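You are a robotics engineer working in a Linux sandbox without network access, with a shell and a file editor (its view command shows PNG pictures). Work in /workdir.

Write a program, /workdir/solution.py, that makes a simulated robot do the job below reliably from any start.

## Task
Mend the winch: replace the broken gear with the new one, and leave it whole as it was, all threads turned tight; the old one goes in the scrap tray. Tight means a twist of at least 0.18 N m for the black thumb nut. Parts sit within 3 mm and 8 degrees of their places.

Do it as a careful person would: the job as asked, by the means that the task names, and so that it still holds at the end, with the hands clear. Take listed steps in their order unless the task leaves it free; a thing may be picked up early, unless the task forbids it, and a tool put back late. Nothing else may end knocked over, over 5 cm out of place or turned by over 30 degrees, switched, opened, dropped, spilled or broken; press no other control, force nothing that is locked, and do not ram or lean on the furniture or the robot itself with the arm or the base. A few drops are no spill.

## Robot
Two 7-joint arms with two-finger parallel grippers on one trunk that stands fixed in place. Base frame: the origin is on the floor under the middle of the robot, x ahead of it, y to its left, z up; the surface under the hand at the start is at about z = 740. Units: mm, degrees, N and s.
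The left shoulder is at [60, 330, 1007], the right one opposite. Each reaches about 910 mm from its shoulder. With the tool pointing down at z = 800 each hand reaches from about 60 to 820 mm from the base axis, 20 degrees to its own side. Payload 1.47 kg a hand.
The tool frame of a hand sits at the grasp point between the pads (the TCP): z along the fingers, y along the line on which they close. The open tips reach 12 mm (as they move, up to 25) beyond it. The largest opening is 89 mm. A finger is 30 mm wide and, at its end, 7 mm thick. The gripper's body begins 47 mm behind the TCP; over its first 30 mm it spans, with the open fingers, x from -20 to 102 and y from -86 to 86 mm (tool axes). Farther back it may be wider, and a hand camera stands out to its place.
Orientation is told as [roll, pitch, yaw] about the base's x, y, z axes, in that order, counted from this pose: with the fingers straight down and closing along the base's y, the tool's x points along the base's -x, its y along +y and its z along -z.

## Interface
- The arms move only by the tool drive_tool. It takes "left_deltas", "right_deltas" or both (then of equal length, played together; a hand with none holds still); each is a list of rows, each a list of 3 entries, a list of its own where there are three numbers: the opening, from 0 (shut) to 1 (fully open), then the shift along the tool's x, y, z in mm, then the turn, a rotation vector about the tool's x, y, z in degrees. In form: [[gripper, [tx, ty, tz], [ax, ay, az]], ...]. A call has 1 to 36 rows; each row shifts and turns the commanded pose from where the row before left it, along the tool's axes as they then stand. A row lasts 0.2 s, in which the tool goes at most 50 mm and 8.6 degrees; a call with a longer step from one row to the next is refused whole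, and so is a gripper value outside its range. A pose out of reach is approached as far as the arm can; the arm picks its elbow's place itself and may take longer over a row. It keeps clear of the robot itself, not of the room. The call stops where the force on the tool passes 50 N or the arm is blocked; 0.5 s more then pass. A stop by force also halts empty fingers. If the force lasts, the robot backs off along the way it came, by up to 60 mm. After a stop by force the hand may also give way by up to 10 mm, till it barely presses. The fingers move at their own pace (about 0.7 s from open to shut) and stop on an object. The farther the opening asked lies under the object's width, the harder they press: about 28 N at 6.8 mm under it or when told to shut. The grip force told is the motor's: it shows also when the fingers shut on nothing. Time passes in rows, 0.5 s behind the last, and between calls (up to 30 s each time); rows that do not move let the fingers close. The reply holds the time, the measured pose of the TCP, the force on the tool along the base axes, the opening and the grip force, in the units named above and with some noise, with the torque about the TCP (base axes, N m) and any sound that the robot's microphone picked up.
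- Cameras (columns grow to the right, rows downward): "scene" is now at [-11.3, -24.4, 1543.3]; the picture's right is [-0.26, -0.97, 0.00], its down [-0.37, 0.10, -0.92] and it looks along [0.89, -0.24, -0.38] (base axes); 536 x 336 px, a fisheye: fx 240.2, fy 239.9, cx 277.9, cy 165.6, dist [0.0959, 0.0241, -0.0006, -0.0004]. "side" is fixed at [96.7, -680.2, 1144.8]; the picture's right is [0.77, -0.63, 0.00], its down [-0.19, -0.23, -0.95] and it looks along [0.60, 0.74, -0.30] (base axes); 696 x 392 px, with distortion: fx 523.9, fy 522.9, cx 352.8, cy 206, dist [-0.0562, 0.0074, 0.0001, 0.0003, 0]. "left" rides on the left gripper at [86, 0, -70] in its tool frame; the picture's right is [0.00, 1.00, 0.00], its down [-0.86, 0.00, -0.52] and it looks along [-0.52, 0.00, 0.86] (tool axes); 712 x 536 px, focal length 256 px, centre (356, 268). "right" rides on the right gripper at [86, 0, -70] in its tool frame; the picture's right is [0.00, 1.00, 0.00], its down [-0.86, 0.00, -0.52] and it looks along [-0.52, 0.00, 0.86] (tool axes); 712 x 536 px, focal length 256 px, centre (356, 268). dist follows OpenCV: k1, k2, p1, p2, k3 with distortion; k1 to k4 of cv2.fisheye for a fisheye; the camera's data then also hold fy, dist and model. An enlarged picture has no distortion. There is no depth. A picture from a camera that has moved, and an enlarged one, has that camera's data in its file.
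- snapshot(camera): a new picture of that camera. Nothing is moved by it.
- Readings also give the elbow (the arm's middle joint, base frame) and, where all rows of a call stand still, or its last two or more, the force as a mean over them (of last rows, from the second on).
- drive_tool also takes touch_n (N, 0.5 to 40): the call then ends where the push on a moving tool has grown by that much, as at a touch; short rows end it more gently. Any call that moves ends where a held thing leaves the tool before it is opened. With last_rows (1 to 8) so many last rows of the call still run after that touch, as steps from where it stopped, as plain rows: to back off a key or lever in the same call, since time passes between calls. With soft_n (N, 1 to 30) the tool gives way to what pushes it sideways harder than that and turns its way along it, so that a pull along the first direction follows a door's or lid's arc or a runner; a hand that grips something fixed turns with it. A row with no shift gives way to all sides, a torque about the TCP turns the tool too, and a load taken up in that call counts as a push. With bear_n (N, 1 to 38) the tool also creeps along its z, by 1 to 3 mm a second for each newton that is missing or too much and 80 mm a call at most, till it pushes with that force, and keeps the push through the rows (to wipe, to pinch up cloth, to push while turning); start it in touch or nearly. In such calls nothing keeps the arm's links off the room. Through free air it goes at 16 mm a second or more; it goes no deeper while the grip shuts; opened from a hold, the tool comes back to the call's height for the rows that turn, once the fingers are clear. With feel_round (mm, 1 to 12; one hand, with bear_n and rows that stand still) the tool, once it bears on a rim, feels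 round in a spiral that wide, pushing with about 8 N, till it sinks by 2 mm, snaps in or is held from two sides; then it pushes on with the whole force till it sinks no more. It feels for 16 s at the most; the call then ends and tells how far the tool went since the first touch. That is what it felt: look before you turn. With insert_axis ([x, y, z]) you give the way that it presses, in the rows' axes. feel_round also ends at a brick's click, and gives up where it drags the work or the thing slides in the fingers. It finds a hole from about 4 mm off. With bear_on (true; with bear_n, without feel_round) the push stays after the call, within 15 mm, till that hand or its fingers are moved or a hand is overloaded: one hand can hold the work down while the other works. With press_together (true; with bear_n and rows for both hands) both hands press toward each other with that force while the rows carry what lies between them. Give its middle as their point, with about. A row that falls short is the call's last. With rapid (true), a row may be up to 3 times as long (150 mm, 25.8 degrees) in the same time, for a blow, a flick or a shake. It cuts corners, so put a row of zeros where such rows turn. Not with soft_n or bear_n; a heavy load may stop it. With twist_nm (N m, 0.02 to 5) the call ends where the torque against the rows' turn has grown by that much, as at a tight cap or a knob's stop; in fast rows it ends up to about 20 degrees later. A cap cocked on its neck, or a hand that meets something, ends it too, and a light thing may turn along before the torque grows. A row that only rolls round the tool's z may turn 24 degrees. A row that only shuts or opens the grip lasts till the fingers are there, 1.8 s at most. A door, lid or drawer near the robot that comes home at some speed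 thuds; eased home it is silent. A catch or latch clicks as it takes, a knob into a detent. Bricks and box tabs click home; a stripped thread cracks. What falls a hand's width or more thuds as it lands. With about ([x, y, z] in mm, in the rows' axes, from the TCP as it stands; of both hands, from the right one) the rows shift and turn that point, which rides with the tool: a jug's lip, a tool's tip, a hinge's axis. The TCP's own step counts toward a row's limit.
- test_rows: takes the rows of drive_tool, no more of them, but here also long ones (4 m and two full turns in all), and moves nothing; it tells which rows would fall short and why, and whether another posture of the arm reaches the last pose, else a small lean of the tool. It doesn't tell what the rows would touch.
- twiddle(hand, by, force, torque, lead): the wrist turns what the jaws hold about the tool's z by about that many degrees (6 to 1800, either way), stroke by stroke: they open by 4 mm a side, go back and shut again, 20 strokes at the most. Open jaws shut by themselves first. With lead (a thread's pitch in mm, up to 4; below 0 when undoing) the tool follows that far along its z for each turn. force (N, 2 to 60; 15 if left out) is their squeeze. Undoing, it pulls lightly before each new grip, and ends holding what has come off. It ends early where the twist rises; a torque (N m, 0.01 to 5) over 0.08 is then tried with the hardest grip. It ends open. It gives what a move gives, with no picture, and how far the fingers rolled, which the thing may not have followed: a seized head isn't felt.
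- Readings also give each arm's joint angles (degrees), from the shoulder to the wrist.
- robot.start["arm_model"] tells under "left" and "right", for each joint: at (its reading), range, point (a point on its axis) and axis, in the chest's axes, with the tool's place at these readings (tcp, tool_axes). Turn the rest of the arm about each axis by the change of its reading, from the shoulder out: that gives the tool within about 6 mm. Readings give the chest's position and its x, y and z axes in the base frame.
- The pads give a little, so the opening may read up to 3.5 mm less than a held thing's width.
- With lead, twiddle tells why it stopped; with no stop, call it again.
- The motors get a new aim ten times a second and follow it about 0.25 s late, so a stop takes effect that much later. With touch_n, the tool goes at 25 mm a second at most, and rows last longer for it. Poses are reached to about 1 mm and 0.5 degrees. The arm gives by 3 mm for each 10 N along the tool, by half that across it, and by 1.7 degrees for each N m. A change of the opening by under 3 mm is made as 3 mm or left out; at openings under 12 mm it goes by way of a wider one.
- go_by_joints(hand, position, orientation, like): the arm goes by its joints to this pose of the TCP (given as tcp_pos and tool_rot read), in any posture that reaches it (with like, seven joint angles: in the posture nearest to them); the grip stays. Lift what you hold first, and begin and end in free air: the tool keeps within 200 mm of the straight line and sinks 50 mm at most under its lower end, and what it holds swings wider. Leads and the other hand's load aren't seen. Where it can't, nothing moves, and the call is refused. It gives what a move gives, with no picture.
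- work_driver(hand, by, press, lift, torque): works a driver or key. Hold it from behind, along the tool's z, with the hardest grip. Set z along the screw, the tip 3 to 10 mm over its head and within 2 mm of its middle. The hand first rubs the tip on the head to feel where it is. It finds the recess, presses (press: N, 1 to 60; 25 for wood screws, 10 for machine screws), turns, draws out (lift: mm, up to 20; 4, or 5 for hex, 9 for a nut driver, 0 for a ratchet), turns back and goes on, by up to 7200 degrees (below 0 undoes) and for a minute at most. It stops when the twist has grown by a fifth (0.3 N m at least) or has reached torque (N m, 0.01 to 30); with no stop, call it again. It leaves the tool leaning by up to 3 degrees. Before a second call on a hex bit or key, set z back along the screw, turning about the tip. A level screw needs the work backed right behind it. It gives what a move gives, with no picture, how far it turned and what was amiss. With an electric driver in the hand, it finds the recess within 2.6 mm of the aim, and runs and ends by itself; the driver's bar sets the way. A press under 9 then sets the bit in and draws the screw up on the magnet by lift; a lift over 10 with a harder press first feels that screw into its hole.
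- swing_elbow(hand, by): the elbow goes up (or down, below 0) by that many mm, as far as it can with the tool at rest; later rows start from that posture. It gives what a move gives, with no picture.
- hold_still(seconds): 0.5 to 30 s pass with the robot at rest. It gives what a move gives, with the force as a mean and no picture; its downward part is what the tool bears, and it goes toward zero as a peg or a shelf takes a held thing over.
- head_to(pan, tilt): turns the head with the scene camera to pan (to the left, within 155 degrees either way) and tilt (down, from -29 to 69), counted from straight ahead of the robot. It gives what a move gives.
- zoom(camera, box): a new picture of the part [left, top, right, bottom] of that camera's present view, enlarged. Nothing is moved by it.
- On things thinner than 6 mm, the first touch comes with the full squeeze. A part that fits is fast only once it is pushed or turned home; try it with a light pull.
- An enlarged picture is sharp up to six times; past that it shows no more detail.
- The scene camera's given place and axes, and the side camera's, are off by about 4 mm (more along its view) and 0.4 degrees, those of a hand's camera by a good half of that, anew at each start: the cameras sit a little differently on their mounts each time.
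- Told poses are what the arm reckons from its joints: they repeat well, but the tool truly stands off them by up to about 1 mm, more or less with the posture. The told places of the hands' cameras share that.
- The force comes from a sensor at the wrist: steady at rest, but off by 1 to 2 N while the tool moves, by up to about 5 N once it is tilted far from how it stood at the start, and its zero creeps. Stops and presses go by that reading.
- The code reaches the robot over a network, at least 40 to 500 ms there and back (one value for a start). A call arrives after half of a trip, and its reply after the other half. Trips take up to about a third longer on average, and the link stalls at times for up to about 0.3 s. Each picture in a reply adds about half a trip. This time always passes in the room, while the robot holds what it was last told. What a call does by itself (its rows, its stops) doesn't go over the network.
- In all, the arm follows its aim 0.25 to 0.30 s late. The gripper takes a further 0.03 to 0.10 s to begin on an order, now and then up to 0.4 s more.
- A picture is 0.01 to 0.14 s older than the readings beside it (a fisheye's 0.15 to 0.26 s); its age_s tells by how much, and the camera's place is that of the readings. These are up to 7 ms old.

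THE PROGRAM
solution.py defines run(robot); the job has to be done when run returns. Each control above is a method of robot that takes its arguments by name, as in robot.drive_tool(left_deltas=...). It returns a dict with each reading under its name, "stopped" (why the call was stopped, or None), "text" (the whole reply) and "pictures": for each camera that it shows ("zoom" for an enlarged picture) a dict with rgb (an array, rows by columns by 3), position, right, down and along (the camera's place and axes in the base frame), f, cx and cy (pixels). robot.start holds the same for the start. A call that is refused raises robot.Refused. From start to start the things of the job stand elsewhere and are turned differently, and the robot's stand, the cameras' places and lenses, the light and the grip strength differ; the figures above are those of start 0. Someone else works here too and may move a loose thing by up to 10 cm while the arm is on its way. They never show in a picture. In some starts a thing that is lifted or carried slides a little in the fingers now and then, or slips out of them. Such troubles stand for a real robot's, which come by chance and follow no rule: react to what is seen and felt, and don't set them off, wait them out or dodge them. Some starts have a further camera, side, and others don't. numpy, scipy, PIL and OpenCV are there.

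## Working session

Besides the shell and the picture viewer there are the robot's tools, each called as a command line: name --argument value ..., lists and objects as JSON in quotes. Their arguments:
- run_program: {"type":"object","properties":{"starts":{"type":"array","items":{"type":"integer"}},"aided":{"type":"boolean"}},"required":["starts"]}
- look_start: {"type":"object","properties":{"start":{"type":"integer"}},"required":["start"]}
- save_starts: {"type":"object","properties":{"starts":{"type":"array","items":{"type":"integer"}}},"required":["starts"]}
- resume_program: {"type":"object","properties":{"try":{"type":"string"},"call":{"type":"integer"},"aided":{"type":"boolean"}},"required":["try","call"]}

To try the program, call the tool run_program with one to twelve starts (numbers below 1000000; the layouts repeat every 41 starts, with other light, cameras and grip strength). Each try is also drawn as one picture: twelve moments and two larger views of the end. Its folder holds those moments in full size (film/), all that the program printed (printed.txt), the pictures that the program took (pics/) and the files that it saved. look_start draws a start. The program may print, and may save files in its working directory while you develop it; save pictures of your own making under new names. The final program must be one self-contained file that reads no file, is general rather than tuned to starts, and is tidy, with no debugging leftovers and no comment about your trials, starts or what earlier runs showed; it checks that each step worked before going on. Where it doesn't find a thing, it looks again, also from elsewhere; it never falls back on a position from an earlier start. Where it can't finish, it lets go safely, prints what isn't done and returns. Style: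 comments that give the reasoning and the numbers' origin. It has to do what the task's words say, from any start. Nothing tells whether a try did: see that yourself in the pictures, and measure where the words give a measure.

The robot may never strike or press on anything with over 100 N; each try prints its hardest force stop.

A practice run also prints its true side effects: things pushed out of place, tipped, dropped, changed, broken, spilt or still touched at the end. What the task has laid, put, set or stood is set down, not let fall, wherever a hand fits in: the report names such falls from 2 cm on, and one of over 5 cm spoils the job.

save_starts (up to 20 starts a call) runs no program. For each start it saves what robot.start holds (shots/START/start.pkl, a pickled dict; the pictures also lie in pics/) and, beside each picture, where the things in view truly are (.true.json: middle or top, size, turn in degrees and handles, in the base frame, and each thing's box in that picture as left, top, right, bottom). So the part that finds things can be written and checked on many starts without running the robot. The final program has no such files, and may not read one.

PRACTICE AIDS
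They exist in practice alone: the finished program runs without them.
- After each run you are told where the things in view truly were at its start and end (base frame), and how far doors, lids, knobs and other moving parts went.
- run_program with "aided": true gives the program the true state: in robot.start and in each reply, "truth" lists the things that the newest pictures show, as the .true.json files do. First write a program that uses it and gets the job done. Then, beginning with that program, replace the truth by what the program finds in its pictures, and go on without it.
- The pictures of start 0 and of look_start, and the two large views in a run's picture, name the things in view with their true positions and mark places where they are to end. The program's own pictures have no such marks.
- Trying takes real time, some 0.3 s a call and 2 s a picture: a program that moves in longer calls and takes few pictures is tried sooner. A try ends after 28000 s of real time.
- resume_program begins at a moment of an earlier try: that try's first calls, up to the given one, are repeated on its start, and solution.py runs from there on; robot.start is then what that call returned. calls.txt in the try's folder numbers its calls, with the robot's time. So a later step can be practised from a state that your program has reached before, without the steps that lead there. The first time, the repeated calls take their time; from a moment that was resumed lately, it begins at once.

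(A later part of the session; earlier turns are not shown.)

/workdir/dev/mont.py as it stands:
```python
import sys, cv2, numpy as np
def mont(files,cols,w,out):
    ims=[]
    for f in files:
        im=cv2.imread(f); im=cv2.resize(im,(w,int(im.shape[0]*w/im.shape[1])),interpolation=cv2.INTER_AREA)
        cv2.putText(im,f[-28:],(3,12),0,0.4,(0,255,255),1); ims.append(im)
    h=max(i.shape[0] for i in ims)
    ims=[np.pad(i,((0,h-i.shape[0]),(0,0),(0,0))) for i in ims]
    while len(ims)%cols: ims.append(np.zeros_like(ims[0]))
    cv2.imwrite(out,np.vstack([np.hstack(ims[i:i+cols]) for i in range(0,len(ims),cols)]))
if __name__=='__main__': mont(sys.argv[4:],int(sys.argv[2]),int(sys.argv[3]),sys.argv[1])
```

View /workdir/dev/m.png

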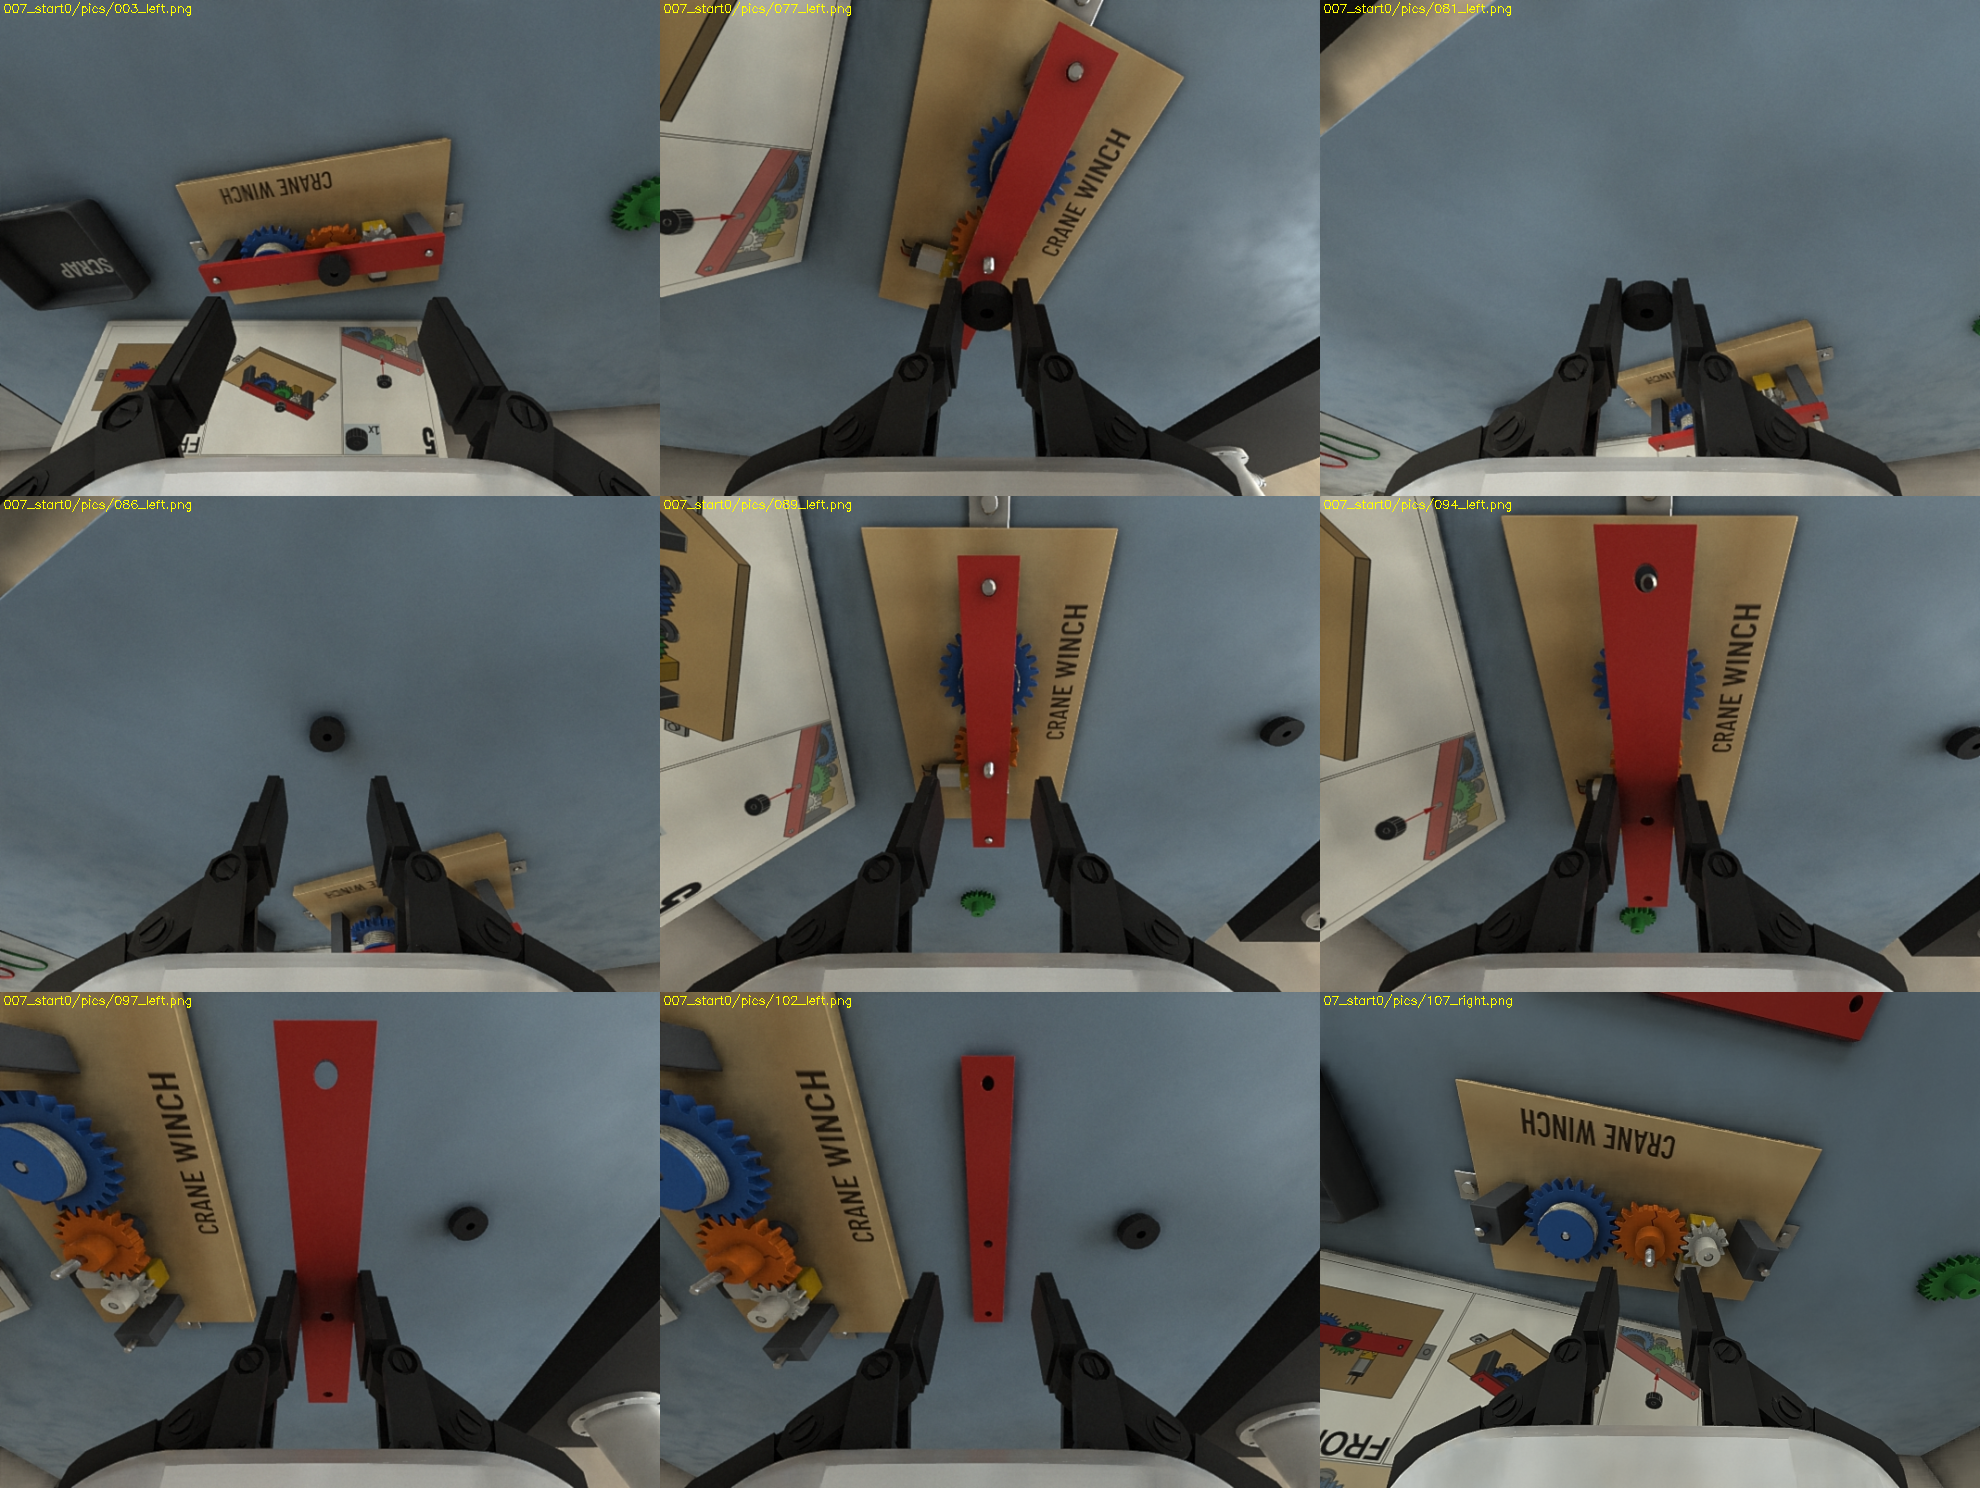

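View /workdir/dev/m2.png

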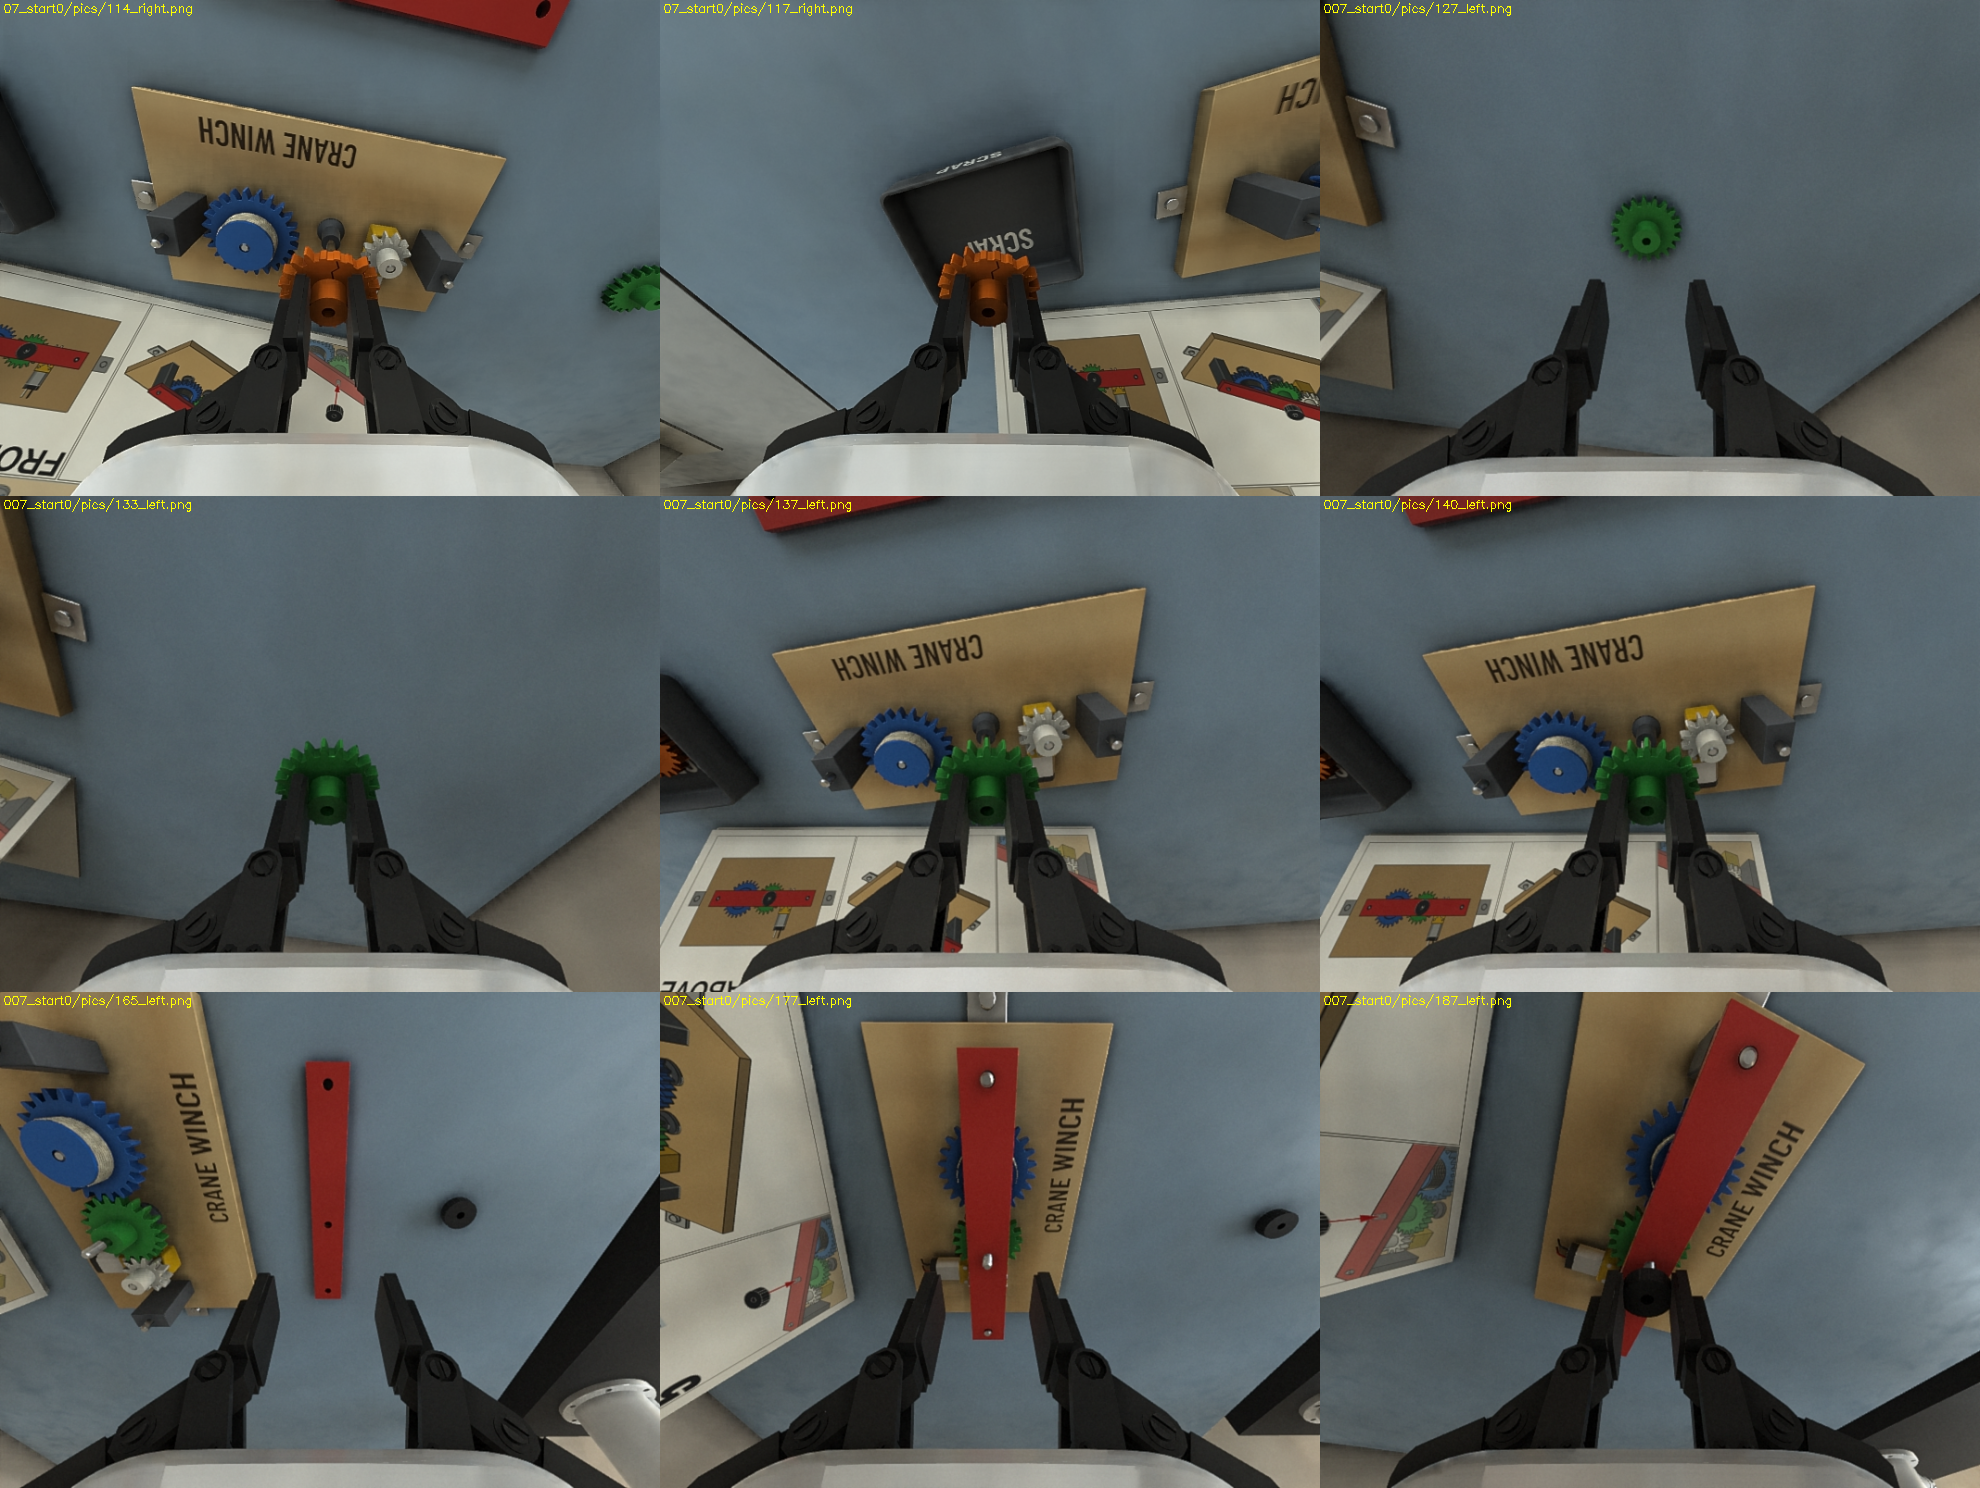

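```bash
cd /workdir; python3 dev/mont.py dev/m.png 3 660 runs/007_start0/pics/{078,108,115,129,134,138,163,185,188}_zoom.png; grep -n -B3 -A4 "left the tool" runs/*/printed.txt | cut -c1-330
```

```text
runs/006_start0/printed.txt-32-l move 98.9 [644.9, 1.6, 840.3] [0.5, -0.3, 110.9] [ -1.1   1.6 -16.1] F [7.1, -5.1, -23.2] T [-0.05, -0.09, 0.04] w 25.5 28.3 q7 -51.9 
runs/006_start0/printed.txt-33-   SEE [('black thumb nut', [646.0, 0.0, 814.0], 144.0, 0)] tcp [644.9, 1.6, 840.3]
runs/006_start0/printed.txt-34-spots [496.   0.   0.] [386.   0.   0.]
runs/006_start0/printed.txt:35:l move 100.5 [618.2, 1.3, 857.4] [-0.4, 0.0, 95.5] [232.2   1.3  17.1] F [-0.2, 0.0, -0.8] T [0.0, -0.02, 0.0] w 0.0 20.0 q7 -65.5 ['stopped in row 3 (left hand): the held thing left the tool; the commanded pose is now the measured one']
runs/006_start0/printed.txt-36-   SEE [('black thumb nut', [646.0, 0.0, 814.0], 134.0, 0)] tcp [618.2, 1.3, 857.4]
runs/006_start0/printed.txt-37-l move 104.5 [386.1, -0.1, 774.5] [-0.1, -0.1, -25.4] [ 0.1 -0.1 -0.2] F [0.3, 0.2, 0.1] T [-0.01, 0.03, -0.02] w 0.0 20.2 q7 -163.2 
runs/006_start0/printed.txt-38-l touch 106.9 [386.5, -0.1, 764.5] [-0.1, 0.0, -25.4] [ 0.5 -0.1  3.8] F [0.0, -0.1, 0.1] T [0.01, -0.02, 0.0] w 0.0 20.6 q7 -163.4 ['stopped in row 9 (left hand): the force on the tool changed by as much as was asked; the commanded pose now li']
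runs/006_start0/printed.txt-39-l grip 108.2 [386.6, 0.2, 764.2] [-0.2, 0.0, -25.4]  F [-0.1, -0.1, 0.2] T [0.02, -0.01, -0.01] w 42.0 0.1 q7 -163.5 
--
runs/006_start0/printed.txt-127-   SEE [('red bridge plate', [647.0, -12.0, 799.0], -90.0, 0)] tcp [647.0, -12.0, 866.0]
runs/006_start0/printed.txt-128-l move 219.0 [643.3, -26.6, 799.0] [-1.7, 0.1, 90.3] [ -3.7 -14.6  33.1] F [-3.9, 0.0, 4.7] T [0.13, -0.13, 0.15] w 52.4 7.5 q7 -67.2 ['stops so far: 6, the hardest at 73 N', 'stopped in row 9 (left hand): the force on the tool passed its limit at 53 N (the readings are from after the ']
runs/006_start0/printed.txt-129-l grip 219.8 [643.3, -26.6, 799.1] [-1.8, 0.1, 90.3]  F [0.9, -2.7, 2.0] T [0.15, -0.32, 0.09] w 52.4 26.0 q7 -67.2 ['stops so far: 6, the hardest at 73 N']
runs/006_start0/printed.txt:130:l move 221.2 [645.4, -11.6, 841.4] [0.6, 0.3, 89.8] [-1.6  0.4 -4.5] F [-1.6, -0.5, -0.2] T [-0.01, 0.04, 0.0] w 26.0 27.1 q7 -68.6 ['stops so far: 6, the hardest at 73 N', 'stopped in row 4 (left hand): the held thing left the tool; the commanded pose is now the measured one']
runs/006_start0/printed.txt-131-   SEE [('red bridge plate', [647.0, -13.0, 804.0], -89.0, 3)] tcp [645.4, -11.6, 841.4]
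runs/006_start0/printed.txt-132-l move 222.7 [645.3, -11.8, 841.4] [0.4, -0.1, 89.9] [-0.7  1.2 -4.5] F [-1.5, 2.2, -8.2] T [-0.09, 0.13, 0.01] w 26.0 28.2 q7 -68.3 ['stops so far: 6, the hardest at 73 N']
runs/006_start0/printed.txt-133-l   fix 224.0 [645.2, -11.7, 841.5] [0.1, 0.0, 90.0] [-0.8  1.3 -4.4] F [-1.0, 3.2, -14.7] T [-0.14, 0.1, -0.01] w 26.0 28.0 q7 -68.2 ['stops so far: 6, the hardest at 73 N']
runs/006_start0/printed.txt-134-l   fix 225.2 [645.3, -11.8, 841.5] [0.2, -0.1, 90.0] [-0.7  1.2 -4.4] F [-1.3, 3.9, -18.9] T [-0.16, 0.03, 0.01] w 26.0 28.0 q7 -68.0 ['stops so far: 6, the hardest at 73 N']
--
runs/007_start1/printed.txt-115-   SEE [('red bridge plate', [445.0, 1.0, 743.0], -90.0, 0)] tcp [444.7, 1.6, 865.6]
runs/007_start1/printed.txt-116-l move 235.4 [445.0, 1.7, 765.6] [0.0, -0.3, 89.8] [ 0.   0.7 -0.3] F [-0.3, 0.3, 0.3] T [-0.04, -0.05, 0.02] w 49.6 0.2 q7 -66.7 
runs/007_start1/printed.txt-117-l grip 236.7 [445.2, 1.7, 765.8] [-0.1, -0.3, 89.9]  F [-0.2, 0.1, 0.4] T [-0.03, -0.04, 0.02] w 28.1 27.7 q7 -66.7 
runs/007_start1/printed.txt:118:l move 238.1 [445.2, 1.6, 787.7] [-0.1, -0.3, 89.8] [  0.2   0.6 -58.2] F [-0.2, 0.3, 0.1] T [-0.04, -0.04, 0.02] w 0.0 22.9 q7 -64.9 ['stopped in row 2 (left hand): the held thing left the tool; the comman']
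runs/007_start1/printed.txt:119:ABORT stopped in row 2 (left hand): the held thing left the tool; the commanded pose is now the measured one
--
runs/007_start2/printed.txt-105-l grip 202.2 [337.1, 99.3, 765.3] [-0.2, -0.4, 90.2]  F [-0.2, 0.2, 1.4] T [0.05, 0.02, -0.02] w 28.1 28.0 q7 -8.8 
runs/007_start2/printed.txt-106-l move 206.0 [336.4, 98.7, 845.3] [-0.2, -0.4, 90.2] [-0.6 -1.3 -0.6] F [-0.2, -0.4, -0.1] T [0.05, -0.02, 0.0] w 28.1 27.9 q7 -14.7 
runs/007_start2/printed.txt-107-   SEE [('red bridge plate', [336.0, 100.0, 823.0], -90.0, 0)] tcp [336.4, 98.7, 845.3]
runs/007_start2/printed.txt:108:l move 207.5 [432.1, 94.8, 844.7] [-0.1, -0.5, 90.2] [-163.9    7.8   -1.2] F [0.2, -0.4, 0.4] T [0.06, 0.03, 0.01] w 0.0 22.0 q7 -23.8 ['stopped in row 4 (left hand): the held thing left the tool; the comman']
runs/007_start2/printed.txt:109:ABORT stopped in row 4 (left hand): the held thing left the tool; the commanded pose is now the measured one
--
runs/007_start26/printed.txt-82-l grip 200.0 [779.8, 187.2, 777.0] [-0.3, -7.9, 9.0]  F [-0.4, 0.0, 0.1] T [0.0, -0.06, 0.0] w 19.8 27.9 q7 -167.7 
runs/007_start26/printed.txt-83-l move 203.9 [780.0, 187.3, 857.3] [-0.3, -7.8, 9.0] [ 0.5 -0.2  0.8] F [-0.4, 0.2, -0.4] T [-0.04, -0.07, -0.02] w 19.8 27.9 q7 -166.4 
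runs/007_start26/printed.txt-84-   SEE [('new gear', [783.0, 188.0, 831.0], 42.0, 0)] tcp [780.0, 187.3, 857.3]
runs/007_start26/printed.txt:85:l move 206.3 [698.2, 76.4, 858.4] [-0.2, -8.3, -1.8] [55.7 75.8  0.9] F [-0.2, 0.4, -0.2] T [-0.04, -0.03, 0.0] w 0.0 20.8 q7 -168.5 ['stopped in row 5 (left hand): the held thing left the tool; the comman']
runs/007_start26/printed.txt:86:ABORT stopped in row 5 (left hand): the held thing left the tool; the commanded pose is now the measured one
```

View /workdir/dev/m.png

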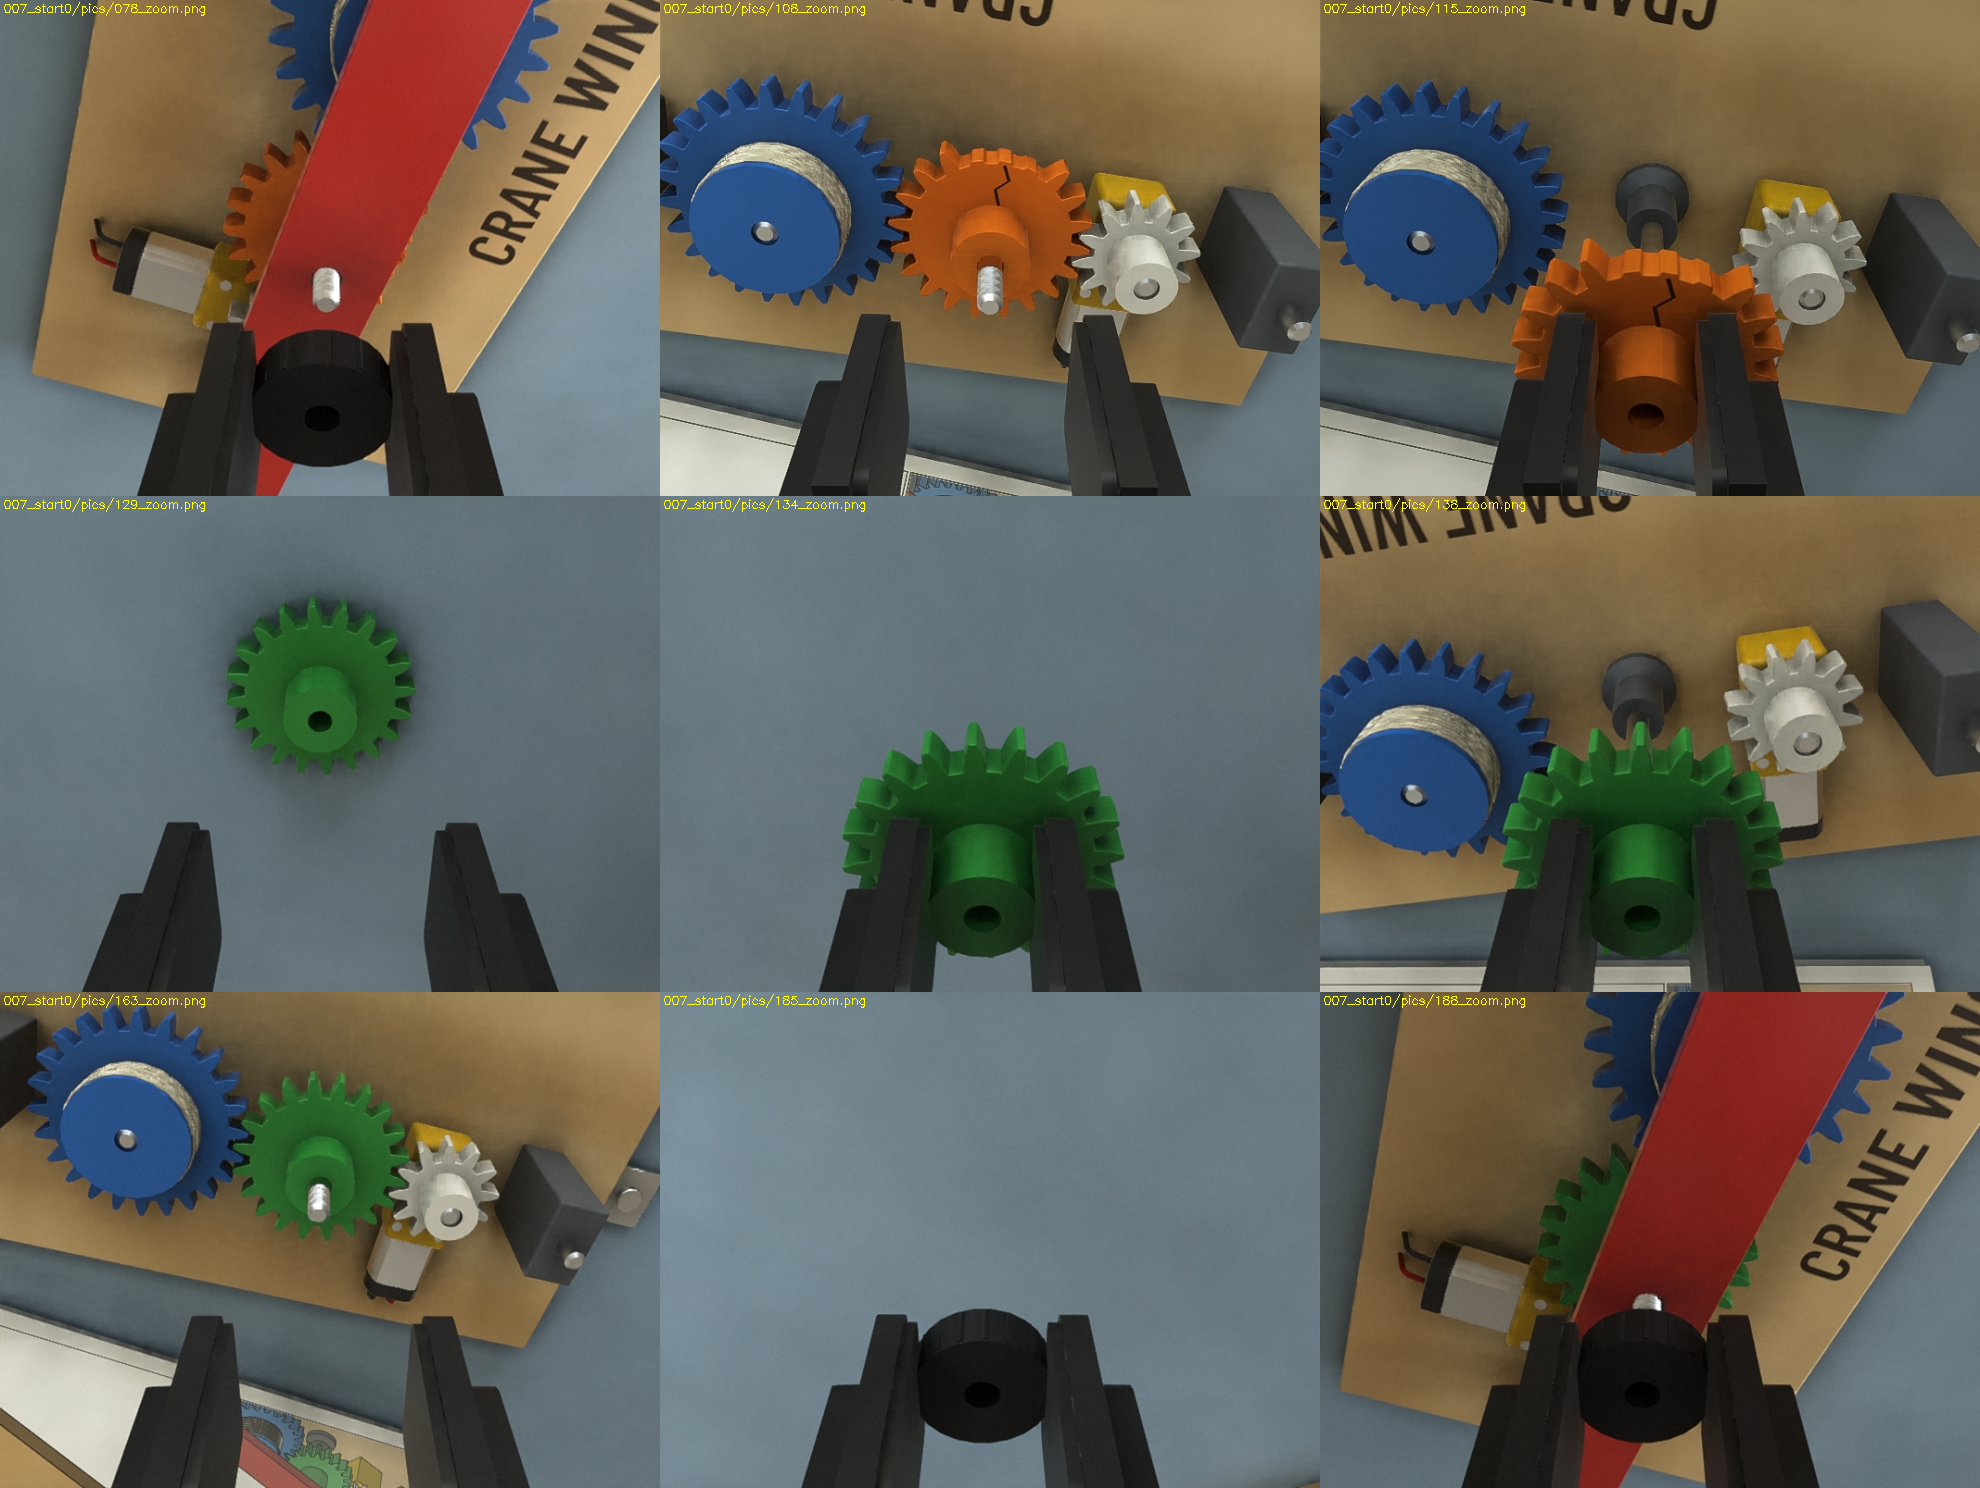

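```bash
cd /workdir; python3 dev/mont.py dev/m.png 4 500 shots/{4,6,15,27,28,9,13,21}/pics/000_left.png shots/{4,6,15,27}/pics/000_right.png; cat runs/007_start0/pics/134_zoom.json; python3 -c "
import pickle;s=pickle.load(open('shots/0/start.pkl','rb'));print(s.keys());print(s['arm_model']['left']);print(s['arm_model']['right'])"
```

```text
{"position": [581.6, 281.8, 925.3], "right": [-0.3107, 0.9506, 0.0037], "down": [0.8135, 0.2639, 0.5181], "along": [0.4915, 0.164, -0.8553], "f": 686.4, "cx": 356.0, "cy": 262.6, "age_s": 0.021}dict_keys(['stopped', 'text', 'time_s', 'left_tcp_pos', 'left_tool_rot', 'left_ft_force', 'left_ft_torque', 'left_grip_width', 'left_grip_force', 'left_joint angles', 'left_elbow', 'right_tcp_pos', 'right_tool_rot', 'right_ft_force', 'right_ft_torque', 'right_grip_width', 'right_grip_force', 'right_joint angles', 'right_elbow', 'chest position', 'chest axes', 'head pan, tilt', 'pictures', 'arm_model'])
{'at': [38.87, -16.6, -13.99, 114.84, -3.96, 81.32, -153.95], 'range': [[-175.0, 175.0], [-116.0, 118.0], [-175.0, 175.0], [-3.0, 181.0], [-175.0, 175.0], [-95.0, 178.0], [-175.0, 175.0]], 'point': [[60.0, 330.0, 0.0], [60.0, 330.0, 0.0], [-5.2, 382.5, 280.8], [40.8, 361.8, 295.3], [357.9, 212.9, 320.1], [357.9, 212.9, 320.1], [426.1, 179.5, 223.1]], 'axis': [[0.0, 0.0, -1.0], [0.6275, 0.7786, 0.0], [0.2225, -0.1793, -0.9583], [0.4285, 0.9009, -0.0691], [-0.8882, 0.434, 0.151], [0.4389, 0.8985, -0.0008], [0.0004, 0.0007, 1.0]], 'slides': [False, False, False, False, False, False, False], 'tcp': [426.0, 179.4, 73.3], 'tool_axes': [[-1.0, -0.0002, 0.0004], [-0.0002, 1.0, -0.0007], [-0.0004, -0.0007, -1.0]]}
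{'at': [83.96, -25.46, -48.84, 114.73, -19.08, 82.99, -139.58], 'range': [[-175.0, 175.0], [-116.0, 118.0], [-175.0, 175.0], [-3.0, 181.0], [-175.0, 175.0], [-95.0, 178.0], [-175.0, 175.0]], 'point': [[60.0, -330.0, 0.0], [60.0, -330.0, 0.0], [46.8, -455.2, 264.5], [89.3, -428.4, 279.4], [371.3, -221.4, 310.8], [371.3, -221.4, 310.8], [429.3, -172.1, 213.9]], 'axis': [[0.0, 0.0, 1.0], [-0.9945, 0.1051, 0.0], [-0.0452, -0.4275, 0.9029], [-0.583, 0.7452, 0.3236], [0.7557, 0.6437, -0.1208], [-0.6485, 0.7612, -0.0008], [0.0016, 0.0002, -1.0]], 'slides': [False, False, False, False, False, False, False], 'tcp': [429.5, -172.1, 64.1], 'tool_axes': [[-1.0, -0.0002, -0.0016], [-0.0002, 1.0, 0.0002], [0.0016, 0.0002, -1.0]]}
```

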